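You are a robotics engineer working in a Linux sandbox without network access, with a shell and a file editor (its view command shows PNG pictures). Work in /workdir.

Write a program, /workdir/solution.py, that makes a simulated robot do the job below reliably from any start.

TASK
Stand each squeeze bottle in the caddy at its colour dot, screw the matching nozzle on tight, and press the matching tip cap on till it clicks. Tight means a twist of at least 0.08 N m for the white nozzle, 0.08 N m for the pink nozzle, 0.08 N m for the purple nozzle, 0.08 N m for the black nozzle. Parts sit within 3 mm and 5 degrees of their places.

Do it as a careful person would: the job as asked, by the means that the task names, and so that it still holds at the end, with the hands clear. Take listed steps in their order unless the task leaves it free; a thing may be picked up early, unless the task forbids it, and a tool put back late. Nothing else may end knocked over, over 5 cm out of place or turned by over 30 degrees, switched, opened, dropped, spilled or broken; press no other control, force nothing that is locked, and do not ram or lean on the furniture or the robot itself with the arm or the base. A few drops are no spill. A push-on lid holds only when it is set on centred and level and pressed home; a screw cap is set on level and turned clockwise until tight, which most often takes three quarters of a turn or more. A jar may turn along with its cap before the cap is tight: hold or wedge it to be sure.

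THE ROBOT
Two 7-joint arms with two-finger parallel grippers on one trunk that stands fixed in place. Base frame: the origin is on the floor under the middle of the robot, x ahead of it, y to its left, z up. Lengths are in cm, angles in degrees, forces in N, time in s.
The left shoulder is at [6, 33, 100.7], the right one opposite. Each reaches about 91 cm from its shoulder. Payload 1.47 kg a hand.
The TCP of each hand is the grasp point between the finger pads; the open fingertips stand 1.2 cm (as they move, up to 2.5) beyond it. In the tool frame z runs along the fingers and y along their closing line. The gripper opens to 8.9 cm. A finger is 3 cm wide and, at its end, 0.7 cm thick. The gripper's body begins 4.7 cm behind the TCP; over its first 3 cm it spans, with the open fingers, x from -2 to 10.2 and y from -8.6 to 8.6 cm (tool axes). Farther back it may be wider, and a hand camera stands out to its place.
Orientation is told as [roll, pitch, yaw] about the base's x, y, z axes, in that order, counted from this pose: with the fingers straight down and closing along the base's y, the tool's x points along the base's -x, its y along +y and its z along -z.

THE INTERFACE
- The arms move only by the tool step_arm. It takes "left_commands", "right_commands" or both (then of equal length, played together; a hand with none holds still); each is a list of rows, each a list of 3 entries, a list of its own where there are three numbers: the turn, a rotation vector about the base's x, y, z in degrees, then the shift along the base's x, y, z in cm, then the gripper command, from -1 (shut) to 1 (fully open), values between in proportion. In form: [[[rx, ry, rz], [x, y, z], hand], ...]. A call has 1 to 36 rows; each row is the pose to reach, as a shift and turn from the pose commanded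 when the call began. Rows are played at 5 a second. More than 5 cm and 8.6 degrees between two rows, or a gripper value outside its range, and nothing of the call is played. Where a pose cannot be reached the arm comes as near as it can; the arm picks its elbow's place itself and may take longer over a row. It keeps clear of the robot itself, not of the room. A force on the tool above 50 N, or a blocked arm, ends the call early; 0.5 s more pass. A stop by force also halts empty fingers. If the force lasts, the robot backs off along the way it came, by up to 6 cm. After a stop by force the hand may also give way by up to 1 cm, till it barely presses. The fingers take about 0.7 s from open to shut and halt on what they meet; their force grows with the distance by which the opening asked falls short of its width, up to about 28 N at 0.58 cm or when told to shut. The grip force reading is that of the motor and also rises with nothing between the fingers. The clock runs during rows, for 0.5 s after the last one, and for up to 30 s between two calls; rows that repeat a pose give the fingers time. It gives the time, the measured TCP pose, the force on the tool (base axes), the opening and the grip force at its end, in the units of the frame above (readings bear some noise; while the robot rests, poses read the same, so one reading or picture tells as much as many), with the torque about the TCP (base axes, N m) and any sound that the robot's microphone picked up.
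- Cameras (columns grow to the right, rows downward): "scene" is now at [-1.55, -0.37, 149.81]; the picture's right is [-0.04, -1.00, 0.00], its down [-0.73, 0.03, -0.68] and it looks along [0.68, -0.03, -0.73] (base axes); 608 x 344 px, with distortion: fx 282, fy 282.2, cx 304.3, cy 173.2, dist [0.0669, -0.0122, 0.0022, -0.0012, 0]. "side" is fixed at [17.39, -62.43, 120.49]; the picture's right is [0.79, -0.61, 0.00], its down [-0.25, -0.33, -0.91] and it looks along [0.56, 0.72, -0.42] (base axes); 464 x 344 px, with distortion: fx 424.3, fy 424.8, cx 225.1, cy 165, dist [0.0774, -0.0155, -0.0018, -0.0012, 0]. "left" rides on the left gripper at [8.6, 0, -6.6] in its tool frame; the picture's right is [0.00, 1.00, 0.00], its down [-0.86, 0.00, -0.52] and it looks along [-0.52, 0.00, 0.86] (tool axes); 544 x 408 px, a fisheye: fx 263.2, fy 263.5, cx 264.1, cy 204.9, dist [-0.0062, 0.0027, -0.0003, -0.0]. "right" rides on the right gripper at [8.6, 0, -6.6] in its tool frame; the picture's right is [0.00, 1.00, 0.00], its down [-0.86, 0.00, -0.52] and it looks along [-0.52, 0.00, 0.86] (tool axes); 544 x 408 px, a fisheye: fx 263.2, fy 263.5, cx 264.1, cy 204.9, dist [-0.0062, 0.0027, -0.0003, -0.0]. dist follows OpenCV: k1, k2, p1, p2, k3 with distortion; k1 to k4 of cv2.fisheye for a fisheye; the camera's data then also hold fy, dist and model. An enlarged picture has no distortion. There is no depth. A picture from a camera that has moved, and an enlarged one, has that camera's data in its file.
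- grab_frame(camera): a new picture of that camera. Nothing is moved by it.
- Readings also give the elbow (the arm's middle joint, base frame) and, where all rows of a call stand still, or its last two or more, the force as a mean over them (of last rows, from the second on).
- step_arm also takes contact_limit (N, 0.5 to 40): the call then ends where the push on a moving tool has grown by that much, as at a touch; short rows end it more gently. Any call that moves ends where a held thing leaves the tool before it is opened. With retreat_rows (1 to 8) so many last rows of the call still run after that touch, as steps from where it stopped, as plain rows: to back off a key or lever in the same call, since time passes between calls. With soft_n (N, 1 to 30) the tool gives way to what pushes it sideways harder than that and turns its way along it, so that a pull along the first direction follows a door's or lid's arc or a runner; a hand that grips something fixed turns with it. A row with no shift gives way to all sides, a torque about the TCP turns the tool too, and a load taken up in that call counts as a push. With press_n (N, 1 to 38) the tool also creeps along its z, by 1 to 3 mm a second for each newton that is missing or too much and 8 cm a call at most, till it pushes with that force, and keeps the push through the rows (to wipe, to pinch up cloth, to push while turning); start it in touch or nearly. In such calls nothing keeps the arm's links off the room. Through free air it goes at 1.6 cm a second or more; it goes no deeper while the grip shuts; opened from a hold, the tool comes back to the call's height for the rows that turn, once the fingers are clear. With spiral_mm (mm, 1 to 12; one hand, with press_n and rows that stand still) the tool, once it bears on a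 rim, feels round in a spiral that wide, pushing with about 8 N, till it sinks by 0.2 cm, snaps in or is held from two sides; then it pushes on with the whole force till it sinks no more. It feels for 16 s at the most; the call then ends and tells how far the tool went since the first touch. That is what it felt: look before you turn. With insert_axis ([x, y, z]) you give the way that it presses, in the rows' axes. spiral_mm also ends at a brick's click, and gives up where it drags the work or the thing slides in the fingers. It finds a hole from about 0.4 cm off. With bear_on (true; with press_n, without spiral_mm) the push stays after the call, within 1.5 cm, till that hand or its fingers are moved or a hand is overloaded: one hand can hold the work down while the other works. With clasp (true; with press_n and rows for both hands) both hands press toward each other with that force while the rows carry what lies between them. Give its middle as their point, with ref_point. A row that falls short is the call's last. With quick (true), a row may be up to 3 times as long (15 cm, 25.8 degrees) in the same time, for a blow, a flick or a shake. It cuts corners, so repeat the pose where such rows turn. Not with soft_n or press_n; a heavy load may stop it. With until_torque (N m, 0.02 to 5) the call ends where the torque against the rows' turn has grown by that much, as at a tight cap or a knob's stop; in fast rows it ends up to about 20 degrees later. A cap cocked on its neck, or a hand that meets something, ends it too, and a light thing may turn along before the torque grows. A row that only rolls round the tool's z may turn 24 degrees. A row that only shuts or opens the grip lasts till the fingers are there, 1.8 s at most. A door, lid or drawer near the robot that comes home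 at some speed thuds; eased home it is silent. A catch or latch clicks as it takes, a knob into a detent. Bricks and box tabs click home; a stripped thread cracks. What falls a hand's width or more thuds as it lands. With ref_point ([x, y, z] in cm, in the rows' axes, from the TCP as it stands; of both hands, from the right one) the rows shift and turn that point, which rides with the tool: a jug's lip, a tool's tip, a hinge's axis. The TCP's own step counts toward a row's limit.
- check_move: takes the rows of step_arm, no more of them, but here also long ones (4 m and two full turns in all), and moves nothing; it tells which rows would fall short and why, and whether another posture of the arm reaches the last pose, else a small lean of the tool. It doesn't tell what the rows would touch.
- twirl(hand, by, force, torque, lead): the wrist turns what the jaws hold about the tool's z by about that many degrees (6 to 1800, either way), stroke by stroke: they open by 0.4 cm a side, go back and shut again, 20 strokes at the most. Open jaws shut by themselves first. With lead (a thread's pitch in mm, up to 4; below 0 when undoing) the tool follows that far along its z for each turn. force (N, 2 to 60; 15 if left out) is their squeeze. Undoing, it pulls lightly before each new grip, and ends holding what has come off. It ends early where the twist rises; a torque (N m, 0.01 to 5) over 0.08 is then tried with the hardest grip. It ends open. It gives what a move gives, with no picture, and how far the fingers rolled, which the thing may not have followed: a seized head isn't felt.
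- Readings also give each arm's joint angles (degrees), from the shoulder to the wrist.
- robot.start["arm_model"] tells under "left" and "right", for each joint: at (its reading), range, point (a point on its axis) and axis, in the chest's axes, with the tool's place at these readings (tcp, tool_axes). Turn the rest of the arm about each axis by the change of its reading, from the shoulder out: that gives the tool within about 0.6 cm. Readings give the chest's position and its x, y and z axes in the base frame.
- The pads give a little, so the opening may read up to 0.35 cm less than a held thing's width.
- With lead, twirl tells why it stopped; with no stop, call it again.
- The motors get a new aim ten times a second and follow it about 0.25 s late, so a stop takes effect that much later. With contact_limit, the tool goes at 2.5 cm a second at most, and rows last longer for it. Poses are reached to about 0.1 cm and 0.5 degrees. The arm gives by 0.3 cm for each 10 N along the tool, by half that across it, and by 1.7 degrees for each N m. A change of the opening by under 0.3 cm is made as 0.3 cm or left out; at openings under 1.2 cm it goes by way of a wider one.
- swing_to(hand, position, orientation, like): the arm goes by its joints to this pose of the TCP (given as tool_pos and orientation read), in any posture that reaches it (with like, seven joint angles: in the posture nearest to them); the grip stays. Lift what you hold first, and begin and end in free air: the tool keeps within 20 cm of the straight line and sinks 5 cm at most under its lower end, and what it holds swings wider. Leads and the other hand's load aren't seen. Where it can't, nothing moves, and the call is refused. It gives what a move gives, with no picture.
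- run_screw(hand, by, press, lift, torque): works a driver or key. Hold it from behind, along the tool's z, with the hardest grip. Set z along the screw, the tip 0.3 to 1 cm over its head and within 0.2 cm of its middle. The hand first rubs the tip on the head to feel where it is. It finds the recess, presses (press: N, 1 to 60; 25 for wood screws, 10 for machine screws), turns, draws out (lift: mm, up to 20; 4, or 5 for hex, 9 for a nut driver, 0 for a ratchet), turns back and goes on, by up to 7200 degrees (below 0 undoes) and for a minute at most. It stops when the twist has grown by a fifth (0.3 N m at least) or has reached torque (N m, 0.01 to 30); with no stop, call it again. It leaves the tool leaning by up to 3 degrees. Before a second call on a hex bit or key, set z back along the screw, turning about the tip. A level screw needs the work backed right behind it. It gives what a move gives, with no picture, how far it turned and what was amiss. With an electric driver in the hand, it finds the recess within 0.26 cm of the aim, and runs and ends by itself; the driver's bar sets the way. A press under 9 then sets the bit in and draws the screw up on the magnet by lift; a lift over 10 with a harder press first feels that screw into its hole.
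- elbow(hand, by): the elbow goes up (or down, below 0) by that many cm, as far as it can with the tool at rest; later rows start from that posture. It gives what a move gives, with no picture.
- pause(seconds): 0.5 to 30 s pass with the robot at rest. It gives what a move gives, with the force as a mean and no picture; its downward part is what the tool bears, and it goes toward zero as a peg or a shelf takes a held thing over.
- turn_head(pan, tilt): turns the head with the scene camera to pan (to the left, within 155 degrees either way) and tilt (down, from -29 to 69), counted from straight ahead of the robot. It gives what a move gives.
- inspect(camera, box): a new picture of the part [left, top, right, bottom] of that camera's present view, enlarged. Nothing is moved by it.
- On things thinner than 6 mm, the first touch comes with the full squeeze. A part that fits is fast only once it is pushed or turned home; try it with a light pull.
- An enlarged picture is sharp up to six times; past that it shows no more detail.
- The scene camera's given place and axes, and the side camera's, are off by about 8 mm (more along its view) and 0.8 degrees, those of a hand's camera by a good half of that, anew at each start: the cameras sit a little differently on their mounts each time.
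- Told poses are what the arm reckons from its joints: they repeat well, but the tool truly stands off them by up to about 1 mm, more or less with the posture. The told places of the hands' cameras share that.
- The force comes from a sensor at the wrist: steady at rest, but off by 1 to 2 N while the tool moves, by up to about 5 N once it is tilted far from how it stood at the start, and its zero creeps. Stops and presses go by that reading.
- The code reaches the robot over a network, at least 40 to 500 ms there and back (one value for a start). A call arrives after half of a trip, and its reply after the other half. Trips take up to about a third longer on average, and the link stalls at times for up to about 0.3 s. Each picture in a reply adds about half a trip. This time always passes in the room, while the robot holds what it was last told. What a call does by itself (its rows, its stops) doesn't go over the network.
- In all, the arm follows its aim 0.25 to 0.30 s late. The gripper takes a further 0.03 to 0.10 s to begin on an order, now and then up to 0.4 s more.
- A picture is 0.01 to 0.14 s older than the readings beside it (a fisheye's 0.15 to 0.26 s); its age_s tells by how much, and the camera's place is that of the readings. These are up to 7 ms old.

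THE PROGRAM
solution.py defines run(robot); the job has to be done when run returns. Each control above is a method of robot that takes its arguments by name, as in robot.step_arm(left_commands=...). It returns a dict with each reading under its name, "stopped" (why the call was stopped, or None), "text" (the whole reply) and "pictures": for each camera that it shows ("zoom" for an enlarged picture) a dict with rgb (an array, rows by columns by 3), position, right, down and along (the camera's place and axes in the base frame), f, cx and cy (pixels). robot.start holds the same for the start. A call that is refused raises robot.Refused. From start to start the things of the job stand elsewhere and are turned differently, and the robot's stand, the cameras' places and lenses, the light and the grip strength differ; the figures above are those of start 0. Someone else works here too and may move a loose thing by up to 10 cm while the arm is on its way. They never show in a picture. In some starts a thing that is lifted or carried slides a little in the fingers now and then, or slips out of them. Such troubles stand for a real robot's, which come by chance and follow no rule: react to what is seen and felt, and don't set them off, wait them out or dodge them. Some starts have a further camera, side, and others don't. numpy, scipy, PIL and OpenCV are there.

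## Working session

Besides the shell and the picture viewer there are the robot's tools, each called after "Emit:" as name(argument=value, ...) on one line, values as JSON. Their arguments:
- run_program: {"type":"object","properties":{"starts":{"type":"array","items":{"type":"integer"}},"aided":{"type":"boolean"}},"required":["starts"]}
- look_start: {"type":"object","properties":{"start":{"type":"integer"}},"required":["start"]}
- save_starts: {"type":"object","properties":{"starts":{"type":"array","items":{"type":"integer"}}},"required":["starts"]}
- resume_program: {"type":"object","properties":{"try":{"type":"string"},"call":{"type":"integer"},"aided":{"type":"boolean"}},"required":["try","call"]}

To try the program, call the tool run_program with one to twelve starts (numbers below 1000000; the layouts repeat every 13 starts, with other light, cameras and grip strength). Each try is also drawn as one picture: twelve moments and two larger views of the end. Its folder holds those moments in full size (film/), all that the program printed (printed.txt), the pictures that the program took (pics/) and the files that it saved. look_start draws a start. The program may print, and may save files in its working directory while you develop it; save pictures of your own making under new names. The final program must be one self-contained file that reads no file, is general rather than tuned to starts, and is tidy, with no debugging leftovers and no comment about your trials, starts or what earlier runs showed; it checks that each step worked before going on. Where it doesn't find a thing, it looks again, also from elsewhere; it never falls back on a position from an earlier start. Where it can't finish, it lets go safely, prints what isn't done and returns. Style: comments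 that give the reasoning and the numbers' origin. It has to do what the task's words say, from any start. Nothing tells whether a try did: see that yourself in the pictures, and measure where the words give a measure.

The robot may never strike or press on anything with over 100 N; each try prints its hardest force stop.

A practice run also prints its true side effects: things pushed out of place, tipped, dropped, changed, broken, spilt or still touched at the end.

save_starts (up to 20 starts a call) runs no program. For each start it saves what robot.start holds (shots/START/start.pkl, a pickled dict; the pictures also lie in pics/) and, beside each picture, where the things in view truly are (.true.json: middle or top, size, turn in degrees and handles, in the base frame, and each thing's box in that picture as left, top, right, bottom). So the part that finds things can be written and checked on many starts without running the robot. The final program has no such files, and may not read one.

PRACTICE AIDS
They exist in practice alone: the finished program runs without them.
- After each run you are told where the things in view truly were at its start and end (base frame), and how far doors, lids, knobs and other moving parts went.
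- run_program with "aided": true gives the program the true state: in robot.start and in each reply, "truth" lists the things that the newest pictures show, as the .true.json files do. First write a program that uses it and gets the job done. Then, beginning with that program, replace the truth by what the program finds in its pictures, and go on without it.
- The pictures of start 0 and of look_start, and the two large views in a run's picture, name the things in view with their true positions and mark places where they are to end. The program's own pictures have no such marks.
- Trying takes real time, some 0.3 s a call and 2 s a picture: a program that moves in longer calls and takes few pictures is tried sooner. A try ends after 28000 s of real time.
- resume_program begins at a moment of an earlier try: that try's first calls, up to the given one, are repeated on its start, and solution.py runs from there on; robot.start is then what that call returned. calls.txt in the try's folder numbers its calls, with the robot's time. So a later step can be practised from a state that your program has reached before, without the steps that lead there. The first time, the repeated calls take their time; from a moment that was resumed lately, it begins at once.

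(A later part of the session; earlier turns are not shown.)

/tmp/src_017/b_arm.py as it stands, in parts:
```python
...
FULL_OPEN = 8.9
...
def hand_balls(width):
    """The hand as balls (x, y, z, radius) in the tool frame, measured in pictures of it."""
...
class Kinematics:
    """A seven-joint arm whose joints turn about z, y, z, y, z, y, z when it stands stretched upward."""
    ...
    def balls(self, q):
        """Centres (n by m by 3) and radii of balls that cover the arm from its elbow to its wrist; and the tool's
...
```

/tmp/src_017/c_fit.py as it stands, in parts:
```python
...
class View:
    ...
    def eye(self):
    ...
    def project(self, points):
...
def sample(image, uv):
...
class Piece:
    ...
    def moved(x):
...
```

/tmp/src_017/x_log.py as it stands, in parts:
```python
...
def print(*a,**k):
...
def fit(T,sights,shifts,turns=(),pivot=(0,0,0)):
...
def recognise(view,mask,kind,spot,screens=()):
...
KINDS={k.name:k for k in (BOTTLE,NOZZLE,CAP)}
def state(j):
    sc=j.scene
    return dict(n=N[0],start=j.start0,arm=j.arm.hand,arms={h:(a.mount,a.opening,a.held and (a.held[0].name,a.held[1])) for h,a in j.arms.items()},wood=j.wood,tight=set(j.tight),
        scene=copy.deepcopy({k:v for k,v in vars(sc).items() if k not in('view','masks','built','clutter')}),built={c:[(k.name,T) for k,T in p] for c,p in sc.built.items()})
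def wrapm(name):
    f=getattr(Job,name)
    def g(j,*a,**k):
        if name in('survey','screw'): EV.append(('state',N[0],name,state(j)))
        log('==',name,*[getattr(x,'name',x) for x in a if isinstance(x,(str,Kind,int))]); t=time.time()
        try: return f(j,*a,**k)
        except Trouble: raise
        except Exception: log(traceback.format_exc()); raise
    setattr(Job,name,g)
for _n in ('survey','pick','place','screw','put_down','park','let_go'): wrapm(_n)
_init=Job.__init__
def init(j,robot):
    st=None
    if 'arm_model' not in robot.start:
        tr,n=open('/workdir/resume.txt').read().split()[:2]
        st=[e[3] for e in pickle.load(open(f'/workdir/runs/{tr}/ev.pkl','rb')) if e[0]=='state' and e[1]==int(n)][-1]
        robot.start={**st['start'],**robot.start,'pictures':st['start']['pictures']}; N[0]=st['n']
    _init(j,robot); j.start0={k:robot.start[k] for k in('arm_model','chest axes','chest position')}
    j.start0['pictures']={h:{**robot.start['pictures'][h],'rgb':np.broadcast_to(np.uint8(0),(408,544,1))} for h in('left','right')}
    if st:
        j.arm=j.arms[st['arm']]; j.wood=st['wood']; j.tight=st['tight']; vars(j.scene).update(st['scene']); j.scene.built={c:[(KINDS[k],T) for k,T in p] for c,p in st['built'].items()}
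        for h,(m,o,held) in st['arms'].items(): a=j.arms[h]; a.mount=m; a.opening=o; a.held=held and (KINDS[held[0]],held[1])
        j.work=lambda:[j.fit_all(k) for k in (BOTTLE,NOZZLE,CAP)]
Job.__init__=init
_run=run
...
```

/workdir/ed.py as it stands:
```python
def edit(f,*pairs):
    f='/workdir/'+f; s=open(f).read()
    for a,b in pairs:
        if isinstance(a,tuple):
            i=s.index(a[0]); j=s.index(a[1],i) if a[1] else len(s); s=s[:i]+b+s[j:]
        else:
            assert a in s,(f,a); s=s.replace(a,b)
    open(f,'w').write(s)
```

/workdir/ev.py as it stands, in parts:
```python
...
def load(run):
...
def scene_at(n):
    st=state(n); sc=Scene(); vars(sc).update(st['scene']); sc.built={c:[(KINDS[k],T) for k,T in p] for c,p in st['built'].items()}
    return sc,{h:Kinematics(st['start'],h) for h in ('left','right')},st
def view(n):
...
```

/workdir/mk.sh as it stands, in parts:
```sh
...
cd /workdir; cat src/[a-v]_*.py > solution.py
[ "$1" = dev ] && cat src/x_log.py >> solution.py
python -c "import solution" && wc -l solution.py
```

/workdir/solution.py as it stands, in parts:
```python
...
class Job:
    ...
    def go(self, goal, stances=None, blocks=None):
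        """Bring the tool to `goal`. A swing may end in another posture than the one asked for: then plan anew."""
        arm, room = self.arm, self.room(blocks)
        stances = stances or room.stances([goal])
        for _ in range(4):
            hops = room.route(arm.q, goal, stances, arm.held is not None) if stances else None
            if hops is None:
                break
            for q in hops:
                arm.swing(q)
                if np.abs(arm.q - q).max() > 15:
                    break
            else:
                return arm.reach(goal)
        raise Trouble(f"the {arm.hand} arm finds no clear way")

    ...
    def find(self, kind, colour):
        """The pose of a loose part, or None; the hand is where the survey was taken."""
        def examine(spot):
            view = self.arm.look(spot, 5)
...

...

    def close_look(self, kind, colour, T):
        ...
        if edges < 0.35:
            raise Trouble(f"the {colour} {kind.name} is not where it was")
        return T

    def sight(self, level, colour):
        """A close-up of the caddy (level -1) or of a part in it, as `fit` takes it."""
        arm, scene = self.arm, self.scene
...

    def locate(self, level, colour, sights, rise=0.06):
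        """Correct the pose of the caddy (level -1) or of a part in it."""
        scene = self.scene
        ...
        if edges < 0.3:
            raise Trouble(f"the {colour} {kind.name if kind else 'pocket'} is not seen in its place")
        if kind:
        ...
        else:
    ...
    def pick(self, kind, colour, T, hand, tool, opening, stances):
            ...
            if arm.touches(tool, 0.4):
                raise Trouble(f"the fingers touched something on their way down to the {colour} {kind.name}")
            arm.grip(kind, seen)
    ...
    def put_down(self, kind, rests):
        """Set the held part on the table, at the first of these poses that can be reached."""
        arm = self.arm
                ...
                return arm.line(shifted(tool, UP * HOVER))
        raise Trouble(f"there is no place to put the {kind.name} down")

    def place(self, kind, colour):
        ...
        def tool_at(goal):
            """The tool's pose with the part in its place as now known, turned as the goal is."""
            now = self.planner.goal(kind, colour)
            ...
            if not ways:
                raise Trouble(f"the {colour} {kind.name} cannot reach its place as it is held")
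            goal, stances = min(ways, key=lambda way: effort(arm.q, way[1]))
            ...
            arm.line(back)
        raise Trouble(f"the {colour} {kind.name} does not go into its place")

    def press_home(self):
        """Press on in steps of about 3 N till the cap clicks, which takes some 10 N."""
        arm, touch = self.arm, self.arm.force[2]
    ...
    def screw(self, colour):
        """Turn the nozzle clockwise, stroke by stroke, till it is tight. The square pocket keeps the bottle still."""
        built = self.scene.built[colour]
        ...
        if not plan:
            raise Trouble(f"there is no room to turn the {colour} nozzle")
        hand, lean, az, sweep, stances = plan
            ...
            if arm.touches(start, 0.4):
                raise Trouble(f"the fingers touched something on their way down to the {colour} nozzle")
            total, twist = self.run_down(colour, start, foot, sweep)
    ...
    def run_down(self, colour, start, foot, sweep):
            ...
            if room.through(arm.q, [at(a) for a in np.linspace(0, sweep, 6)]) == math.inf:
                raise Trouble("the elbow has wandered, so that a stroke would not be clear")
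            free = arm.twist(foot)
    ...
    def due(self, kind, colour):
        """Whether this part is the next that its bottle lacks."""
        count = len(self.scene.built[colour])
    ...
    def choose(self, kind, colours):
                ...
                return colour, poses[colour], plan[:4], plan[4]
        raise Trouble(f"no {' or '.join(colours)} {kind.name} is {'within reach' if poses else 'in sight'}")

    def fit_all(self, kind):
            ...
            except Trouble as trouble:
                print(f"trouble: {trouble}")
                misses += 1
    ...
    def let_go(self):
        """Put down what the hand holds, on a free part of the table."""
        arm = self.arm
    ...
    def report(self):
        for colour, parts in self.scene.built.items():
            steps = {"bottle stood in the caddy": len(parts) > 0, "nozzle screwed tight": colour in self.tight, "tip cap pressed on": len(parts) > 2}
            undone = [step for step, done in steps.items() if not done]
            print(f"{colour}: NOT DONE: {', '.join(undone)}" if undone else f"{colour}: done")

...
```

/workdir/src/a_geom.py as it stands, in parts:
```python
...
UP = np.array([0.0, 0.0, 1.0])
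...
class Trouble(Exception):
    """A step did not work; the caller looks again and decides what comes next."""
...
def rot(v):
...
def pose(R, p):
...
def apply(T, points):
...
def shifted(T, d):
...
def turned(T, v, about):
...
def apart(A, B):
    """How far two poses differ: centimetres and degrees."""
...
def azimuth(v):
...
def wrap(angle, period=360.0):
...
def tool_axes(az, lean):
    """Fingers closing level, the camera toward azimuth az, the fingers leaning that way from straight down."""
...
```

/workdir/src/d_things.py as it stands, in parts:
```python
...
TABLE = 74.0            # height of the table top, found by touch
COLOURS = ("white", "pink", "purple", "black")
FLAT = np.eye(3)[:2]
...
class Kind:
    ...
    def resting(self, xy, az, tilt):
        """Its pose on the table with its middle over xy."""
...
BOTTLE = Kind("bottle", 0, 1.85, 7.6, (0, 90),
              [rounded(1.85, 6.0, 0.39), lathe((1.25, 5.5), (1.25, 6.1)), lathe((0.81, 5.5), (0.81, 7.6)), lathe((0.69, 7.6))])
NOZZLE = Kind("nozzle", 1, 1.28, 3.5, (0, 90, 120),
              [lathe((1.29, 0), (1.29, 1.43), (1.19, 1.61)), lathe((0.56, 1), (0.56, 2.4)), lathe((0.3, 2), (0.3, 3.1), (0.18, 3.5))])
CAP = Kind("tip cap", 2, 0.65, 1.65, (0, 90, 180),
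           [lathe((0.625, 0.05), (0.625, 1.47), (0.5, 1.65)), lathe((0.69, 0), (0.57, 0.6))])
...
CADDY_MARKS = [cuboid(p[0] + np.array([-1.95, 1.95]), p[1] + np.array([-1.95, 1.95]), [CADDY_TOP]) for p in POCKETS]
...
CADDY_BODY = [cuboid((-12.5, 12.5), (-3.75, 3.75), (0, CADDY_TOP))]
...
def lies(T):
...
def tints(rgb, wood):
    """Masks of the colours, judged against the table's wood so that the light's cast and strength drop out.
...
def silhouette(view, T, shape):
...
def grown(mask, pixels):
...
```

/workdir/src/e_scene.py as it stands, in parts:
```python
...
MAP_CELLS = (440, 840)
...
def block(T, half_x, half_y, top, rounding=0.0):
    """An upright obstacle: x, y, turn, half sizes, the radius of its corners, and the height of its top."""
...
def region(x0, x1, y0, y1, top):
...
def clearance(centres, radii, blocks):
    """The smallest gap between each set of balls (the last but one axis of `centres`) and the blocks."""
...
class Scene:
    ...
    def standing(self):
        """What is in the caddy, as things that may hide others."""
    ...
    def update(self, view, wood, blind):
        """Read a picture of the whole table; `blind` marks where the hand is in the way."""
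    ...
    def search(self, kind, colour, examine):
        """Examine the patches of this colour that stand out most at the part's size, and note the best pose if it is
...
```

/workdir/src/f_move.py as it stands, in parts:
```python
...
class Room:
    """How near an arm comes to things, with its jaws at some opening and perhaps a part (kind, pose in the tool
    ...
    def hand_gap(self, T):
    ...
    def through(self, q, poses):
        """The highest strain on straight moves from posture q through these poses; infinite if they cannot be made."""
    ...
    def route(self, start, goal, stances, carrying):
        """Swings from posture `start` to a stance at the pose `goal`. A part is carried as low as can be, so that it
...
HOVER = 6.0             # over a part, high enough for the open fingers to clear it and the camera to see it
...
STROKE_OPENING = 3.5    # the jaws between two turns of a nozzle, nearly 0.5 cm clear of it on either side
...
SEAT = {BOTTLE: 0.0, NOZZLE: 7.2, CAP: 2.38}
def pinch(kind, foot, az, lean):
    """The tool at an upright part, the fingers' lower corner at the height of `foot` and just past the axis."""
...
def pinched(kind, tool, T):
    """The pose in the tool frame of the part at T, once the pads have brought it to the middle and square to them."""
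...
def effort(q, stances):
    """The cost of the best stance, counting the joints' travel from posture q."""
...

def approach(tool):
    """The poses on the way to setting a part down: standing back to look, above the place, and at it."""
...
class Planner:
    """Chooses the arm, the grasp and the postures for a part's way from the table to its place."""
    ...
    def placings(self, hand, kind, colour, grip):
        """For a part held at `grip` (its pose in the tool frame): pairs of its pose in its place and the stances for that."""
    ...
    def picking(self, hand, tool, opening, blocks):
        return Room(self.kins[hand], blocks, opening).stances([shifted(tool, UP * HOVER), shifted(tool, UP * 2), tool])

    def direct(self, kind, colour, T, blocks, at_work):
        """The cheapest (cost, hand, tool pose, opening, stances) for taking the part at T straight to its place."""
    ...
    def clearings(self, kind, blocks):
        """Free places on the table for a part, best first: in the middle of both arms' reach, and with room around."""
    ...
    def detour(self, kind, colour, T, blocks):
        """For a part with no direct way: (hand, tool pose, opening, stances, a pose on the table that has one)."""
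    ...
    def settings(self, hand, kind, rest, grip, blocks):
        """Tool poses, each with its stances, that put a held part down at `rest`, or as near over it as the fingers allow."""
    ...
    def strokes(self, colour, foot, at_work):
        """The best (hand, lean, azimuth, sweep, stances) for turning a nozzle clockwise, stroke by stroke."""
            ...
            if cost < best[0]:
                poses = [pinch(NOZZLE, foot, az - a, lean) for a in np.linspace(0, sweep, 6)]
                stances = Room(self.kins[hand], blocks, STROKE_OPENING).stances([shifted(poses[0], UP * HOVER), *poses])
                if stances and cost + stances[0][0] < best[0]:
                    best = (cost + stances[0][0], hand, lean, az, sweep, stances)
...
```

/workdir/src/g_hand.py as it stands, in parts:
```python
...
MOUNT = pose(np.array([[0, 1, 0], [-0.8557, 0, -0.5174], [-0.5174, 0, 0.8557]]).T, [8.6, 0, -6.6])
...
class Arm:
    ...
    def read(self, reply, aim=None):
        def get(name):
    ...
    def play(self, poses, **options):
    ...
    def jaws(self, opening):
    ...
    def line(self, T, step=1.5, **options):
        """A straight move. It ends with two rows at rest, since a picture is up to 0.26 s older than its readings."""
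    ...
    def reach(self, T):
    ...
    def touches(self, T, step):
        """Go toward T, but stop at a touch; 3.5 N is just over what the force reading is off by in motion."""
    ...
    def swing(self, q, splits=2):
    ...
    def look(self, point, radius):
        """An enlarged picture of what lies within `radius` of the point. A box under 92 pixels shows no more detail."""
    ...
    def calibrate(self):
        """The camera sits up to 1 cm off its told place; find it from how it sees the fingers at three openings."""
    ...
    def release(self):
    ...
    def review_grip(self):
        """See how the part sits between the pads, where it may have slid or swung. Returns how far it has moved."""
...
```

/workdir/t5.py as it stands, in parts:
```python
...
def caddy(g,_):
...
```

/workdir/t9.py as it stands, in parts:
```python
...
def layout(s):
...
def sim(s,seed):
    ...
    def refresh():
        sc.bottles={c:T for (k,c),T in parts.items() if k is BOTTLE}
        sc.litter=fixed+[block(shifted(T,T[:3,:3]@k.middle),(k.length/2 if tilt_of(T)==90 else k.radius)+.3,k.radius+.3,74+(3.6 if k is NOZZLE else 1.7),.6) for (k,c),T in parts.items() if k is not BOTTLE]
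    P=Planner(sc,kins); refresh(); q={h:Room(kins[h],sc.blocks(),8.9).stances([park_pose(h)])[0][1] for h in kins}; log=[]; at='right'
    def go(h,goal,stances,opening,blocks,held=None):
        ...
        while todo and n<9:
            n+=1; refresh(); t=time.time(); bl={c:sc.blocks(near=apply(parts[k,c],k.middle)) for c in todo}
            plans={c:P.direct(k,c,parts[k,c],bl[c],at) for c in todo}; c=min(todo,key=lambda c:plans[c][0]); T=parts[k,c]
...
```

```bash
cd /workdir && cat > src/h_job.py <<'EOF'
# ---------------------------------------------------------------- the job

TRIES = 5               # failures allowed for each part in each of the two rounds
ASIDE = (0, -14, 8)     # after a trouble, the next look is taken from the next of these places (cm to the left)
PITCH = 0.3             # of the nozzles' thread
RUN_DOWN = 0.75         # how far a nozzle sinks from being set on to being tight: two and a half turns
TIGHT = 0.18            # N m: the 0.08 asked for, plus the most that the reading shows on a nozzle that still runs freely
# How far over its seat a part first meets the rim of the pocket, the neck or the tip; and how far over it it may stop.
ENTRY = {BOTTLE: (2.3, 0.4), NOZZLE: (0.4, 0.25), CAP: (1.15, 0.45)}
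# Where to try a part that lands on the rim. A pocket leaves 0.1 cm a side, and the pictures are about as good as that;
# they are worst along the line of sight, which is roughly x.
DITHER = 0.13 * np.array([(0, 0, 0), (-1, 0, 0), (1, 0, 0), (0, 1, 0), (0, -1, 0), (-2, 0, 0), (-1, 1, 0), (-1, -1, 0), (1, 1, 0), (1, -1, 0)])


class Job:
    def __init__(self, robot):
        self.arms = {hand: Arm(robot, hand) for hand in ("left", "right")}
        self.arm = self.arms["right"]               # the one at work; the other is parked
        self.scene = Scene()
        self.planner = Planner(self.scene, {hand: arm.kin for hand, arm in self.arms.items()})
        self.wood = None                            # the table's colour
        self.parked = set()
        self.turned = dict.fromkeys(COLOURS, 0.0)   # how far each nozzle has been turned
        self.tight = set()
        self.troubles = 0
        self.in_doubt = False                       # whether the parts in the caddy have to be checked

    # -------- getting about

    def room(self, blocks):
        arm, = (arm for arm in self.arms.values() if arm is not self.arm)
        centres, radii, _, _ = arm.kin.balls(arm.q)
        hand = hand_balls(arm.width)
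        other = np.vstack([centres[0], apply(arm.T, hand[:, :3])]), np.r_[radii, hand[:, 3]]
        return Room(self.arm.kin, blocks, self.arm.width, self.arm.held, other)

    def go(self, poses, stances=None):
        """Bring the tool to the first pose, in a posture from which straight moves lead through the others.
        A swing may end in another posture than the one asked for: then see whether that will do, or plan anew."""
        arm, room = self.arm, self.room(self.scene.blocks())
        stances = stances or room.stances(poses)
        for _ in range(5):
            hops = room.route(arm.q, poses[0], stances, arm.held is not None) if stances else None
            if hops is None:
                break
            for q in hops:
                arm.swing(q)
                if np.abs(arm.q - q).max() > 15:
                    break
            if q is hops[-1]:
                if np.abs(arm.q - q).max() <= 15 or room.through(arm.q, poses) < math.inf:
                    return arm.reach(poses[0])
                stances = [stance for stance in stances if np.abs(stance[1] - q).max() > 1]
        raise Trouble(f"the {arm.hand} arm finds no clear way")

    def park(self):
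        side = 1 if self.arm.hand == "left" else -1
        self.go([pose(tool_axes(20 * side, 15), [33, 48 * side, 110])])
        self.parked.add(self.arm.hand)

    def overlook(self, x, y, lean):
        """Hold the camera 42 cm over the table; returns its y."""
        R, y = tool_axes(0, lean), y + ASIDE[self.troubles % len(ASIDE)]
        self.go([pose(R, [x, y, TABLE + 42] - R @ MOUNT[:3, 3])])
        return y

    def use(self, hand):
        for other in self.arms.keys() - self.parked - {hand}:
            self.arm = self.arms[other]
            self.park()
        self.arm = self.arms[hand]
        self.parked.discard(hand)
        if self.arm.mount is None:
            self.overlook(60, 0, 55)        # with the bright table behind the dark fingers
            self.arm.calibrate()
        return self.arm

    # -------- looking

    def survey(self):
        """Look at the whole table, since anything on it may have been moved."""
        scene, arm = self.scene, self.use(self.arm.hand)
        y = 8 if scene.left is None else scene.left - 26
        self.overlook(59, y, 22)
        arm.jaws(FULL_OPEN)
        view = arm.look([62, y, TABLE], 40)
        middle = view.project([(x, y + across, TABLE) for x in range(54, 73) for across in range(-12, 13)])
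        self.wood = np.median(sample(view.smooth, middle[None])[0], axis=0)
        scene.update(view, self.wood, grown(silhouette(view, *arm.screens()[0]), 3))
        if self.in_doubt:
            self.audit()
        for colour in COLOURS:              # bottles are the tallest things in the hand's way
            if not scene.built[colour]:
                self.find(BOTTLE, colour)

    def find(self, kind, colour):
        """The pose of a loose part, or None; the hand is where the survey was taken."""
        def examine(spot):
            view = self.arm.look(spot, max(5, kind.length))
            # Close-ups are exposed differently, so colours are judged by the wood that they show themselves.
            wood = tints(view.smooth, self.wood)["wood"]
            wood = np.median(view.smooth[wood], axis=0) if wood.mean() > 0.15 else self.wood
            return recognise(view, tints(view.smooth, wood)[colour], kind, spot, self.scene.standing())

        if (kind, colour) not in self.scene.loose:
            self.scene.search(kind, colour, examine)
        return self.scene.loose.get((kind, colour))

    def audit(self):
        """Check the top part of each stack; one that is not there but on the table has to be fitted again."""
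        for colour, parts in self.scene.built.items():
            if parts and fit(parts[-1][1], [self.sight(len(parts) - 1, colour)], np.eye(3) * 0.7)[1] < 0.4:
                kind = parts[-1][0]
                print(f"the {colour} {kind.name} is not clearly seen in its place")
                if self.find(kind, colour) is not None:
                    parts.pop()
                    if kind is NOZZLE:
                        self.tight.discard(colour)
        self.in_doubt = False

    def close_look(self, kind, colour, T):
        """The pose of a loose part from the hand just over it. From afar its turn may have been misjudged, and a cap's
        two ends look nearly alike."""
        spot = apply(T, kind.middle)
        sights = [(self.arm.look(spot, 0.6 * kind.length + 1.5), kind.shape, self.arm.screens() + self.scene.standing())]
        turns = [UP * 10] if kind is BOTTLE or lies(T) else []
        guesses = [UP * 0] + [sign * 1.4 * turn for turn in turns for sign in (1, -1)] + [T[:3, 1] * 180] * (kind is CAP)
        seen, edges = max((fit(turned(T, guess, spot), sights, FLAT * 0.8, turns, kind.middle) for guess in guesses), key=lambda f: f[1])
        if edges < 0.4:
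            raise Trouble(f"the {colour} {kind.name} is not where it was")
        if apart(seen, T)[1] > 30:
            self.scene.loose[kind, colour] = seen
            raise Trouble(f"the {colour} {kind.name} points another way than it seemed")
        return seen

    def sight(self, level, colour):
        """A close-up of the caddy (level -1) or of a part in it, as `fit` takes it."""
        arm, scene = self.arm, self.scene
        screens = arm.screens() + ([(arm.T @ arm.held[1], arm.held[0].shape)] if arm.held else [])
        if level < 0:
            return arm.look(scene.seat(colour)[:3, 3] + UP * 2, 8), CADDY_MARKS, screens + scene.standing()
        kind, T = scene.built[colour][level]
        screens += [part for part in scene.standing() if part[0] is not T] + [(scene.caddy, CADDY_BODY)]
        return arm.look(apply(T, UP * kind.length * 0.7), 0.4 * kind.length + 1.8), kind.shape, screens

    def locate(self, level, colour, sights, rise=0.06):
        """Correct the pose of the caddy (level -1) or of a part in it."""
        scene = self.scene
        kind, T = scene.built[colour][level] if level >= 0 else (None, scene.caddy)
        found, edges = fit(T, sights, [*FLAT * 0.7, UP * rise], [UP * (5 if kind else 1)] if level < 1 else [])
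        if edges < (0.3 if kind else 0.55):
            raise Trouble(f"the {colour} {kind.name if kind else 'pocket'} is not seen in its place")
        if kind:
            scene.built[colour][level] = kind, found
        else:
            scene.caddy = found

    # -------- moving parts

    def pick(self, kind, colour, hand, tool, opening, stances):
        arm = self.use(hand)
        arm.jaws(opening)
        self.go(descent(tool), stances)
        T = self.scene.loose.pop((kind, colour))
        seen = self.close_look(kind, colour, T)
        tool = seen @ np.linalg.inv(T) @ tool
        # The neighbours' places are from afar, hence up to half a centimetre off.
        if self.room(self.scene.blocks()).hand_gap(tool) < -0.6:
            raise Trouble(f"there is less room round the {colour} {kind.name} than it seemed")
        arm.reach(shifted(tool, UP * HOVER))
        try:
            if arm.touches(tool, 0.4):
                raise Trouble(f"the fingers touched something on their way down to the {colour} {kind.name}")
            arm.grip(kind, seen)
            arm.line(shifted(tool, UP * 3))
        except Trouble:
            arm.jaws(opening)
            arm.line(shifted(tool, UP * HOVER))
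            raise

    def put_down(self, kind, rests):
        """Set the held part on the table, at the first of these poses that can be reached."""
        arm = self.arm
        for rest in rests:
            ways = self.planner.settings(arm.hand, kind, rest, arm.held[1], self.scene.blocks())
            if ways:
                tool, stances = min(ways, key=lambda way: effort(arm.q, way[1]))
                self.go(descent(tool), stances)
                arm.line(shifted(tool, UP * 1.5))
                arm.touches(shifted(tool, -UP * 0.2), 0.15)
                arm.release()
                return arm.line(shifted(tool, UP * HOVER))
        raise Trouble(f"there is no place to put the {kind.name} down")

    def let_go(self):
        """Put down what the hand holds, on a free part of the table."""
        if self.arm.held is not None:
            kind, grip = self.arm.held
            spots = self.planner.clearings(kind, self.scene.blocks())
            ways = [(0, 0)], [(az, 90) for az in (0, 45, -45, 90, -90, 180)]
            self.put_down(kind, [kind.resting(spot, *way) for group in (ways if grip[2, 2] < -0.5 else ways[::-1])
                                 for spot in spots for way in group])

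    def place(self, kind, colour):
        """Carry the held part to its place and seat it there."""
        arm = self.arm

        def tool_at(goal):
            """The tool's pose with the part in its place as now known, turned as the goal is."""
            now = self.planner.goal(kind, colour)
            turn = wrap(azimuth(now[:3, 0]) - azimuth(goal[:3, 0]), 90) if kind is BOTTLE else 0
            return pose(rot(UP * turn) @ goal[:3, :3], now[:3, 3]) @ np.linalg.inv(arm.held[1])

        for _ in range(4):
            ways = self.planner.placings(arm.hand, kind, colour, arm.held[1])
            if not ways:
                raise Trouble(f"the {colour} {kind.name} cannot reach its place as it is held")
            goal, stances = min(ways, key=lambda way: effort(arm.q, way[1]))
            self.go(approach(tool_at(goal)), stances)
            if arm.review_grip()[1] > 5:
                continue
            sights = [self.sight(kind.level - 1, colour)]
            self.locate(kind.level - 1, colour, sights)
            back, _, above, _ = approach(tool_at(goal))
            arm.reach(above)
            try:
                arm.review_grip()
                self.locate(kind.level - 1, colour, sights + [self.sight(kind.level - 1, colour)])
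                tool = self.seat(kind, tool_at(goal))
                if tool is not None:
                    self.scene.built[colour].append((kind, tool @ arm.held[1]))
                    arm.release()
            finally:
                arm.line(above)
                arm.line(back)
            if arm.held is None:
                return self.locate(kind.level, colour, [self.sight(kind.level, colour)])
        raise Trouble(f"the {colour} {kind.name} does not go into its place")

    def seat(self, kind, aim):
        """Lower the held part till it is felt to sit at the right height; a cap is then pressed home. Returns the tool's
        pose with the part seated, or None."""
        arm, (entry, play) = self.arm, ENTRY[kind]
        for offset in DITHER:
            tool = shifted(aim, offset)
            arm.reach(shifted(tool, UP * (entry + 0.6)))
            if not arm.touches(shifted(tool, -UP * 0.8), 0.15):
                return None
            if arm.T[2, 3] - tool[2, 3] < play:
                return tool if kind is not CAP or self.press_home() else None
            arm.line(shifted(tool, UP * (entry + 0.6)))
        return None

    def press_home(self):
        """Press on in steps of about 3 N till the cap clicks, which takes some 10 N."""
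        arm, touch = self.arm, self.arm.force[2]
        for _ in range(12):
            if "snap" in arm.text or arm.force[2] - touch > 24:
                break
            arm.line(shifted(arm.aim, -UP * 0.3))
        return "snap" in arm.text

    def screw(self, colour):
        """Turn the nozzle clockwise, stroke by stroke, till it is tight. The square pocket keeps the bottle still."""
        built = self.scene.built[colour]
        height = built[0][1][2, 3] + SEAT[NOZZLE] - RUN_DOWN
        foot = np.r_[built[1][1][:2, 3], height + 0.15]
        plan = self.planner.strokes(colour, foot, self.arm.hand)
        if not plan:
            raise Trouble(f"there is no room to turn the {colour} nozzle")
        hand, lean, az, sweep, stances = plan
        arm = self.use(hand)
        arm.jaws(STROKE_OPENING)
        self.go(stroke(foot, az, lean, sweep), stances)
        self.locate(1, colour, [self.sight(1, colour)], rise=0.3)
        foot[:2] = built[1][1][:2, 3]
        over, start, *_ = stroke(foot, az, lean, sweep)
        arm.reach(over)
        try:
            if arm.touches(start, 0.4):
                raise Trouble(f"the fingers touched something on their way down to the {colour} nozzle")
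            twist = self.run_down(colour, start, foot, sweep)
        finally:
            arm.release()
            arm.line(shifted(arm.aim, UP * HOVER))
            built[1] = NOZZLE, pose(built[1][1][:3, :3], [*foot[:2], height + max(0, RUN_DOWN - PITCH * self.turned[colour] / 360)])
        self.locate(1, colour, [self.sight(1, colour)])
        print(f"{colour} nozzle: turned by {self.turned[colour]:.0f} degrees, to a twist of {twist:.2f} N m")
        self.tight.add(colour)

    def run_down(self, colour, start, foot, sweep):
        """Strokes from the pose `start` about the upright through `foot`; returns the twist reached."""
        def at(angle):
            return shifted(turned(start, -UP * angle, foot), -UP * PITCH * angle / 360)

        arm, met, before = self.arm, False, 0.0
        room, full = self.room(self.scene.blocks(without=colour)), 360 * RUN_DOWN / PITCH
        for _ in range(round(1.3 * full / sweep) + 12):
            if room.through(arm.q, [at(a) for a in np.linspace(0, sweep, 6)]) == math.inf:
                raise Trouble("the elbow has wandered, so that a stroke would not be clear")
            free, near = arm.twist(foot), self.turned[colour] > full - 200
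            arm.grip(NOZZLE, self.scene.built[colour][1][1])
            if met:
                # A stop by torque lets the arm go slack, so the twist is measured at rest; it grows 0.03 N m a degree.
                for angle in np.arange(2, 24, 2):
                    arm.play([at(angle)])
                    rise = arm.twist(foot) - free
                    if rise > TIGHT + 0.03 or (angle > 12 and rise < 0.08):
                        break
            else:
                # Slowly near the end, since a stop takes effect a quarter of a second late. Before that the limit is
                # wider, because the reading drifts by 0.1 N m as the wrist turns.
                rows = math.ceil(sweep / (3 if near else 6))
                arm.play([at(sweep * (i + 1) / rows) for i in range(rows)], until_torque=0.22 if near else 0.35)
            angle, twist, met = apart(arm.T, start)[1], arm.twist(foot), arm.stopped is not None
            self.turned[colour] += angle
            arm.release()
            twist -= arm.twist(foot)
            # A weak grip slips at little more than TIGHT; the noise does not reach 0.13 twice running.
            if near and (twist > TIGHT or min(twist, before) > 0.13):
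                return twist
            met, before = near and (met or twist > 0.11), twist
            arm.play([at(a) for a in np.linspace(angle, 0, 2 + int(angle / 8))[1:]])
        raise Trouble(f"the {colour} nozzle does not come tight in {self.turned[colour]:.0f} degrees")

    # -------- the order of the work

    def due(self, kind, colour):
        """Whether this part is the next that its bottle lacks."""
        count = len(self.scene.built[colour])
        if kind is NOZZLE:
            return count in (1, 2) and colour not in self.tight
        return count == kind.level and (kind is BOTTLE or colour in self.tight)

    def choose(self, kind, colours):
        """The part that is easiest to take, which makes room round the others: (colour, pick, halfway pose)."""
        poses = {colour: T for colour in colours if (T := self.find(kind, colour)) is not None}
        blocks = {colour: self.scene.blocks(taking=(kind, colour)) for colour in poses}
        plans = {colour: self.planner.direct(kind, colour, T, blocks[colour], self.arm.hand) for colour, T in poses.items()}
        for colour in sorted(plans, key=lambda colour: plans[colour][0]):
            if plans[colour][0] < math.inf:
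                return colour, plans[colour][1:], None
            plan = self.planner.detour(kind, colour, poses[colour], blocks[colour])
            if plan:
                return colour, plan[:4], plan[4]
            del self.scene.loose[kind, colour]          # perhaps misjudged, so look at it afresh
        raise Trouble(f"no {' or '.join(colours)} {kind.name} is {'within reach' if poses else 'in sight'}")

    def fit_all(self, kind):
        tries = dict.fromkeys(COLOURS, 0)
        while colours := [colour for colour in COLOURS if self.due(kind, colour) and tries[colour] < TRIES]:
            try:
                self.let_go()
                self.survey()
                begun = [colour for colour in colours if len(self.scene.built[colour]) > kind.level]
                colours = begun[:1] or [colour for colour in colours if self.due(kind, colour)]
                if colours and not begun:
                    colour, plan, halfway = self.choose(kind, colours)
                    colours = [colour]
                    self.pick(kind, colour, *plan)
                    if halfway is not None:
                        self.put_down(kind, [halfway])
                        print(f"{colour} {kind.name}: moved to where it can be taken")
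                        continue
                    if kind is NOZZLE:
                        self.turned[colour] = 0.0
                    self.place(kind, colour)
                    print(f"{colour} {kind.name}: in place")
                if colours and kind is NOZZLE:
                    self.screw(colours[0])
            except Trouble as trouble:
                print(f"trouble: {trouble}")
                self.troubles, self.in_doubt = self.troubles + 1, True
            finally:
                tries.update({colour: tries[colour] + 1 for colour in colours})

    def undone(self, colour):
        count = len(self.scene.built[colour])
        steps = {"bottle stood in the caddy": count > 0, "nozzle screwed tight": colour in self.tight, "tip cap pressed on": count > 2}
        return [step for step, done in steps.items() if not done]

    def work(self):
        """All bottles, then all nozzles, then all caps; a second round is for what a last look shows to be missing."""
        for _ in range(2):
            for kind in (BOTTLE, NOZZLE, CAP):
                self.fit_all(kind)
            self.let_go()
            self.in_doubt = True
            self.survey()
            if not any(self.undone(colour) for colour in COLOURS):
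                return

    def set_down_here(self):
        """The last resort for a part that is still held: lower it till it touches, and open the jaws."""
        arm, over = self.arm, self.arm.T
        if arm.held is not None:
            arm.touches(shifted(over, UP * (TABLE - over[2, 3])), 0.5)
            arm.release()
            arm.line(over)


def run(robot):
    job = Job(robot)
    for step in (job.work, job.let_go, job.set_down_here, job.park):
        try:
            step()
        except (Trouble, robot.Refused) as trouble:
            print(f"trouble: {trouble}")
    for colour in COLOURS:
        undone = job.undone(colour)
        print(f"{colour}: NOT DONE: {', '.join(undone)}" if undone else f"{colour}: done")
EOF
cat > /tmp/e4.py <<'EOF'
from ed import edit
edit('src/f_move.py',
('''def approach(tool):''','''def descent(tool):
    """The poses on the way down to a part on the table."""
    return [shifted(tool, UP * HOVER), shifted(tool, UP * 2), tool]


def stroke(foot, az, lean, sweep):
    """The poses on the way down to a nozzle on its bottle, and through one clockwise stroke."""
    poses = [pinch(NOZZLE, foot, az - a, lean) for a in np.linspace(0, sweep, 6)]
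    return [shifted(poses[0], UP * HOVER), *poses]


def approach(tool):'''),
('.stances([shifted(tool, UP * HOVER), shifted(tool, UP * 2), tool])','.stances(descent(tool))'),
('''                poses = [pinch(NOZZLE, foot, az - a, lean) for a in np.linspace(0, sweep, 6)]
                stances = Room(self.kins[hand], blocks, STROKE_OPENING).stances([shifted(poses[0], UP * HOVER), *poses])
''','''                stances = Room(self.kins[hand], blocks, STROKE_OPENING).stances(stroke(foot, az, lean, sweep))
'''))
edit('src/x_log.py',
(('def state(j):','def wrapm'),'''def state(j):
    sc=j.scene
    return dict(n=N[0],start=j.start0,arm=j.arm.hand,arms={h:(a.mount,a.opening,a.held and (a.held[0].name,a.held[1])) for h,a in j.arms.items()},wood=j.wood,
        job=copy.deepcopy({k:getattr(j,k) for k in('tight','parked','turned','troubles','in_doubt')}),other=np.packbits(sc.other),
        scene=copy.deepcopy({k:v for k,v in vars(sc).items() if k in('front','left','caddy','leaflet','pocket','litter')}),
        loose={(k.name,c):T for (k,c),T in sc.loose.items()},built={c:[(k.name,T) for k,T in p] for c,p in sc.built.items()})
def restore(sc,st):
    vars(sc).update(st['scene']); sc.built={c:[(KINDS[k],T) for k,T in p] for c,p in st['built'].items()}
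    sc.loose={(KINDS[k],c):T for (k,c),T in st['loose'].items()}; sc.other=np.unpackbits(st['other']).reshape(MAP_CELLS)>0
'''),
("if name in('survey','screw'):","if name in('survey','screw','pick'):"),
("('survey','pick','place','screw','put_down','park','let_go')","('survey','pick','place','screw','put_down','park','audit')"),
("if e[0]=='state' and e[1]==int(n)][-1]","if e[0]=='state' and e[1]==int(n)][0]"),
(("        j.arm=j.arms[st['arm']]","        for h,(m,o,held)"),"        j.arm=j.arms[st['arm']]; j.wood=st['wood']; vars(j).update(st['job']); restore(j.scene,st)\n"),
("        j.work=lambda:[j.fit_all(k) for k in (BOTTLE,NOZZLE,CAP)]\n",""))
edit('ev.py',("vars(sc).update(st['scene']); sc.built={c:[(KINDS[k],T) for k,T in p] for c,p in st['built'].items()}",
"vars(sc).update(st['scene']); sc.built={c:[(KINDS[k],T) for k,T in p] for c,p in st['built'].items()}\n    if 'loose' in st: sc.loose={(KINDS[k],c):T for (k,c),T in st['loose'].items()}; sc.other=np.unpackbits(st['other']).reshape(MAP_CELLS)>0"))
edit('t9.py',
("        sc.bottles={c:T for (k,c),T in parts.items() if k is BOTTLE}\n","        sc.loose=dict(parts)\n"),
(("        sc.litter=fixed+[block(","    P=Planner"),"        sc.litter=fixed\n"),
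("sc.blocks(near=apply(parts[k,c],k.middle))","sc.blocks(taking=(k,c))"))
EOF
python /tmp/e4.py; echo "1800 3300" > limit.txt; ./mk.sh dev; (OMP_NUM_THREADS=1 timeout 550 python t9.py 1 0 1 2 3 4 5 > /tmp/a.txt 2>&1 & OMP_NUM_THREADS=1 timeout 550 python t9.py 1 6 7 8 9 10 11 12 > /tmp/b.txt 2>&1; wait); cat /tmp/a.txt /tmp/b.txt
```

```text
1714 solution.py
0 25s pib:r3/l48/4,1 whb:r5/l48/3,2 pub:r6/l48/3,2 blb:r13/l48/5,2 whn:r6/l48/4,2 [r l60 60>70 5] pin:r13/l78/5,8 [r l48 60>70 10] bln:r15/l60/4,6 [r l48 60>70 4] pun:l55/l90/4,6 [l l48 15>70 8] wht:l11/l90/3,5 put:l15/l90/4,4 blt:l19/l90/11,9^2 pit:l24/l90/8,6
1 28s blb:r10/l58/3,1 pub:r15/l48/2,2 pib:l16/l48/5,2 whb:l10/l38/4,2 bln:l11/l78/5,7^2 [l l48 15>70 6] pin:l15/l60/5,4 [l l48 45>70 5] whn:l15/l60/5,3 [l l48 15>70 4] pun:l16/l78/3,4 [l l48 30>70 4] pit:r23/l90/4,6 blt:r10/l90/5,4 put:r27/l90/7,6 MOVE wht:l/3,2/2s wht:l16/l90/6,4
2 32s pub:r15/l48/3,1 blb:l15/l48/4,2 whb:l10/l48/4,2 pib:l11/l38/2,3 whn:l14/l78/3,4 [l l48 60>70 4] pun:l14/l78/3,4 [l l48 30>70 3] pin:l16/l60/4,4 [l l48 45>70 6] bln:l17/l60/7,4 [l l48 15>70 4] wht:l19/l90/2,5 put:l20/l90/10,11 blt:l20/l90/10,7 pit:l15/l90/6,6
3 29s pub:l12/l48/3,1 whb:l5/l48/3,3^2 blb:l6/l48/1,3 pib:l11/l48/3,2 whn:l5/l48/2,2 [l l48 60>70 2] pun:l14/l60/3,6 [l l48 45>70 3] pin:l14/l60/4,3 [l l48 0>70 11] bln:l15/l60/3,4 [l l48 30>70 4] blt:l6/l48/3,2 put:l11/l90/3,4 wht:l16/l90/4,4 pit:l35/l90/9,10^4
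4 21s pub:r5/l48/3,2 pib:r16/l58/3,1 whb:l19/l38/6,1 blb:l14/l48/3,2 whn:l15/l60/6,4 [l l36 15>70 3] pin:r21/l78/3,4 [l l48 30>70 4] pun:l22/l90/3,4 [l l48 15>70 7] bln:l32/l78/3,4 [r l48 45>70 4] blt:r11/l90/5,3 wht:l13/l48/4,1 pit:l15/l90/2,5 put:l26/l90/25,9
5 22s pub:r9/l48/5,3 whb:r10/l58/2,1 blb:r13/l58/4,2 pib:l26/l38/4,2 whn:l4/l48/2,2 [l l48 60>70 4] pin:l4/l48/3,2 [l l48 45>70 1] bln:l15/l78/5,8^2 [l l48 0>70 8] pun:l16/l60/3,4 [l l48 30>70 6] blt:l16/l90/2,5 put:l15/l90/19,9 wht:l16/l90/5,5 pit:l22/l90/11,9
6 28s pub:r4/l48/3,2 pib:r5/l48/2,2 whb:r6/l48/3,3 blb:r9/l48/3,2 pin:r12/l78/3,5 [r l48 75>70 9] bln:r13/l70/9,7 [r l48 75>70 9] pun:r16/l60/4,4 [r l48 75>70 5] whn:r17/l60/4,4 [r l48 60>70 3] wht:r10/l90/5,5 pit:r12/l90/5,4 put:r17/l90/6,5 blt:l27/l90/4,8
7 27s pib:r3/l48/3,1 pub:r8/l58/3,2^3 blb:r10/l48/4,2 whb:r15/l58/3,2 whn:r12/l78/3,5 [r l48 60>70 12] bln:r12/l70/4,8 [r l48 75>70 9] pin:r16/l60/2,3 [r l48 60>70 4] pun:l25/l78/5,4 [r l48 75>70 4] wht:r10/l48/4,2 blt:r12/l90/5,5 put:r14/l90/5,7 pit:r24/l90/9,8
8 16s pub:r7/l48/3,2 whb:l13/l48/3,1 pib:l23/l38/3,3 blb:r32/l58/5,2 pun:l22/l70/7,11 [l l48 15>70 7] bln:l16/l78/2,4 [r l48 60>70 4] whn:l45/l90/4,3 [l l48 30>70 5] pin:l40/l70/3,4 [l l48 30>70 4] wht:l16/l90/3,4 put:l16/l90/10,8 pit:l13/l90/4,4 blt:l16/l90/6,5
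9 24s blb:r2/l48/3,1 pub:r6/l48/2,2 whb:l14/l48/3,1 pib:l24/l38/3,3 pin:l13/l60/4,5 [l l48 0>70 7] bln:l14/l78/3,3 [l l48 0>70 7] pun:l16/l60/3,4 [l l48 30>70 5] whn:r30/l78/3,4 [l l48 30>70 4] wht:l8/l48/4,2 put:l16/l90/3,8 blt:l25/l90/11,10 MOVE pit:l/6,1/1s pit:l16/l90/3,4
10 25s pub:r4/l48/4,1 blb:r12/l48/4,2 pib:l14/l48/4,1 whb:l12/l38/2,2 pun:l15/l60/5,4 [l l48 45>70 4] whn:l15/l78/3,4 [l l36 60>70 4] pin:r20/l78/3,4 [l l48 30>70 5] MOVE bln:l/3,1/1s bln:l25/l90/1,5 [l l48 30>70 4] pit:l13/l90/2,4 wht:l16/l90/4,4 blt:l21/l90/4,4 put:r23/l90/3,7
11 22s pub:r7/l48/3,5 pib:l14/l48/4,1 blb:l8/l48/5,2 whb:l10/l38/1,2 pun:l6/l48/4,2 [l l48 30>70 3] bln:l17/l70/4,4 [l l48 15>70 4] pin:r19/l78/3,5 [r l48 60>70 8] whn:r14/l78/5,5 [l l48 15>70 5] pit:l9/l48/5,2 put:l14/l90/2,4 wht:l16/l90/6,4 blt:l20/l90/8,8
12 28s pub:r7/l48/3,2 blb:r11/l38/2,2 whb:l19/l48/4,4^3 pib:l12/l48/7,2 pun:l6/l48/2,1 [l l48 30>70 4] bln:l15/l60/6,4 [l l48 15>70 4] pin:l18/l78/3,7 [l l48 15>70 9] whn:r24/l78/3,5^2 [l l48 45>70 5] blt:l12/l90/3,6 wht:l14/l90/4,3 pit:l14/l90/6,4 put:r17/l90/3,5
```

```bash
cd /workdir && cat > /tmp/e5.py <<'EOF'
from ed import edit
edit('src/h_job.py',
("self.locate(1, colour, [self.sight(1, colour)], rise=0.3)","self.locate(1, colour, [self.sight(1, colour)])"),
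("def locate(self, level, colour, sights, rise=0.06):","def locate(self, level, colour, sights):"),
("[*FLAT * 0.7, UP * rise]","np.diag([0.7, 0.7, 0.06])"),
('''        self.locate(1, colour, [self.sight(1, colour)])
        print(f"{colour} nozzle: turned''','''        # A nozzle that jams on its thread would feel tight too, but stand higher.
        seen, edges = fit(built[1][1], [self.sight(1, colour)], np.diag([0.05, 0.05, 0.8]))
        if edges < 0.3 or seen[2, 3] > height + RUN_DOWN / 2:
            raise Trouble(f"the {colour} nozzle is not seen right down on its bottle")
        built[1] = NOZZLE, pose(seen[:3, :3], [*foot[:2], height])
        print(f"{colour} nozzle: turned'''),
("if near and (twist > TIGHT or min(twist, before) > 0.13):","if twist > TIGHT or min(twist, before) > 0.13:"),
("met, before = near and (met or twist > 0.11), twist","met, before = met or (near and twist > 0.11), twist"))
EOF
python /tmp/e5.py; cat > t17.py <<'EOF'
exec(open('t9.py').read().split("def sim")[0])
def mc(s,seed,N):
    rng=np.random.default_rng(seed*100+s); st=pickle.load(open(f'shots/{s}/start.pkl','rb')); th=layout(s)
    kins={h:Kinematics(st,h) for h in ('right','left')}; sc=Scene(); cup=max(th['green dosing cup'],key=lambda t:t['centre'][1])['centre']
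    sc.front=cup[0]-6.2; sc.left=cup[1]+52.3; c=th['bottle caddy'][0]; sc.caddy=pose(rot(UP*c['yaw']),[*c['centre'][:2],74]); sc.pocket=dict(zip(COLOURS,range(4))); sc.leaflet=pose(rot(UP*-90),[c['centre'][0]+7,c['centre'][1],74])
    sc.litter=[region(cup[0]-2.5,cup[0]+2.5,-90,cup[1]+2.5,78.7),region(cup[0]+4.5,cup[0]+11,-90,cup[1]-1,78.7),region(cup[0]+13,cup[0]+36,-90,cup[1]-.5,78.7)]
    parts={}
    for k,n in ((BOTTLE,'squeeze bottle'),(NOZZLE,'nozzle'),(CAP,'tip cap')):
        for col in COLOURS:
            t=th[f'{col} {n}'][0]; parts[k,col]=k.resting(t['centre'],t['yaw'],0 if t['tilt']<45 else 90)
    P=Planner(sc,kins)
    for i in range(N):
        k=(BOTTLE,NOZZLE,CAP)[i%3]; sc.built={c:[] for c in COLOURS}
        for kk in (BOTTLE,NOZZLE,CAP)[:k.level]:
            for c in COLOURS: sc.built[c].append((kk,P.goal(kk,c)))
        sc.loose={key:T for key,T in parts.items() if key[0].level>=k.level and key!=(k,'pink')}
        wall=rng.random()<.35; tilt=rng.choice(k.tilts,p=[.2,.8] if k is BOTTLE else [.15,.6,.25] if k is NOZZLE else [.15,.7,.15]); bl=sc.blocks(); obst=[b for b in bl if b[6]>74.5]
        while True:
            xy=np.array([rng.uniform(sc.front+3,sc.caddy[0,3]-3),rng.uniform(sc.left-47,sc.left-4)]); az=rng.uniform(0,360)
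            if wall: xy=apply(sc.caddy,[rng.uniform(-12,12),-3.75-rng.uniform(0,4),0])[:2]
            T=k.resting(xy,az,tilt); g=clearance(apply(T,k.points),0,obst)
            if g>0 and (not wall or g<.3): break
        t=time.time(); r=P.direct(k,'pink',T,bl,'left'); how=f'direct {r[0]:.0f}'
        if r[0]==math.inf: r=P.detour(k,'pink',T,bl); how='detour '+('ends' if abs(pinched(k,r[1],T)[1,2])>.7 else '') if r else 'STUCK'
        print(s,k.name[:3],tilt,'wall' if wall else 'free',xy.round(0),round(az),'gap %.1f'%g,how,'%.0fs'%(time.time()-t),flush=True)
for s in map(int,sys.argv[3:]): mc(s,int(sys.argv[1]),int(sys.argv[2]))
EOF
(OMP_NUM_THREADS=1 timeout 550 python t17.py 1 15 0 1 2 3 4 5 > /tmp/a.txt 2>&1 & OMP_NUM_THREADS=1 timeout 550 python t17.py 1 15 6 7 8 9 10 11 12 > /tmp/b.txt 2>&1; wait); cat /tmp/a.txt /tmp/b.txt > /tmp/c.txt; python - <<'EOF'
import collections
C=collections.Counter(); mx=0
for l in open('/tmp/c.txt'):
    w=l.split()
    if len(w)<6: print(l); continue
    how='STUCK' if 'STUCK' in l else 'detour' if 'detour' in l else 'direct'; C[w[1],w[2],w[3],how]+=1; mx=max(mx,int(w[-1][:-1]))
for k in sorted({k[:3] for k in C}): print(k,[C[(*k,h)] for h in('direct','detour','STUCK')])
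print(mx)
EOF
grep STUCK /tmp/c.txt
```

```text
('bot', '0', 'free') [5, 0, 0]
('bot', '0', 'wall') [2, 0, 0]
('bot', '90', 'free') [24, 15, 4]
('bot', '90', 'wall') [2, 10, 3]
('noz', '0', 'free') [3, 0, 0]
('noz', '0', 'wall') [0, 2, 0]
('noz', '120', 'free') [9, 2, 0]
('noz', '120', 'wall') [2, 2, 8]
('noz', '90', 'free') [22, 0, 0]
('noz', '90', 'wall') [3, 10, 2]
('tip', '0', 'free') [8, 0, 1]
('tip', '0', 'wall') [0, 1, 1]
('tip', '180', 'free') [0, 4, 0]
('tip', '180', 'wall') [0, 0, 7]
('tip', '90', 'free') [31, 2, 1]
('tip', '90', 'wall') [0, 1, 8]
10
0 tip 90 free [73. 10.] 249 gap 0.4 STUCK 0s
0 tip 90 wall [76. -9.] 317 gap 0.2 STUCK 0s
1 tip 180 wall [74. 19.] 236 gap 0.2 STUCK 0s
1 noz 120 wall [73.  2.] 30 gap 0.2 STUCK 0s
1 tip 0 wall [74. 19.] 246 gap 0.0 STUCK 1s
2 noz 90 wall [74.  7.] 281 gap 0.3 STUCK 0s
2 noz 120 wall [72.  6.] 351 gap 0.1 STUCK 0s
2 tip 90 wall [74. 10.] 115 gap 0.1 STUCK 0s
2 tip 90 wall [75.  1.] 188 gap 0.3 STUCK 0s
3 noz 120 wall [76. 10.] 80 gap 0.2 STUCK 0s
3 tip 180 wall [76. 13.] 304 gap 0.1 STUCK 1s
4 noz 120 wall [77. 13.] 53 gap 0.1 STUCK 0s
4 tip 90 wall [77. 14.] 149 gap 0.2 STUCK 0s
4 tip 90 wall [77.  7.] 51 gap 0.1 STUCK 0s
5 noz 120 wall [71.  4.] 117 gap 0.0 STUCK 0s
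6 tip 90 wall [72.  5.] 147 gap 0.2 STUCK 0s
6 noz 120 wall [72.  8.] 236 gap 0.2 STUCK 0s
6 tip 180 wall [ 73. -12.] 26 gap 0.1 STUCK 1s
6 bot 90 wall [71.  9.] 275 gap 0.2 STUCK 0s
7 tip 180 wall [74. -8.] 337 gap 0.2 STUCK 0s
8 noz 90 wall [77.  2.] 223 gap 0.0 STUCK 0s
8 tip 0 free [80. -6.] 124 gap 0.2 STUCK 0s
8 tip 180 wall [77. 12.] 256 gap 0.3 STUCK 1s
9 bot 90 free [56. -8.] 181 gap 0.6 STUCK 10s
9 bot 90 wall [72. 11.] 38 gap 0.3 STUCK 0s
9 bot 90 free [62. 28.] 8 gap 0.1 STUCK 9s
9 tip 180 wall [73. -0.] 162 gap 0.1 STUCK 0s
9 bot 90 free [71. 24.] 284 gap 4.0 STUCK 8s
9 bot 90 free [59. 17.] 106 gap 0.4 STUCK 8s
10 bot 90 wall [71.  2.] 108 gap 0.0 STUCK 0s
10 tip 90 wall [72. 13.] 142 gap 0.1 STUCK 0s
11 noz 120 wall [73. 16.] 227 gap 0.0 STUCK 0s
11 tip 90 wall [71.  1.] 208 gap 0.3 STUCK 0s
12 tip 180 wall [74. 15.] 31 gap 0.0 STUCK 1s
12 noz 120 wall [69. -4.] 307 gap 0.1 STUCK 0s
```

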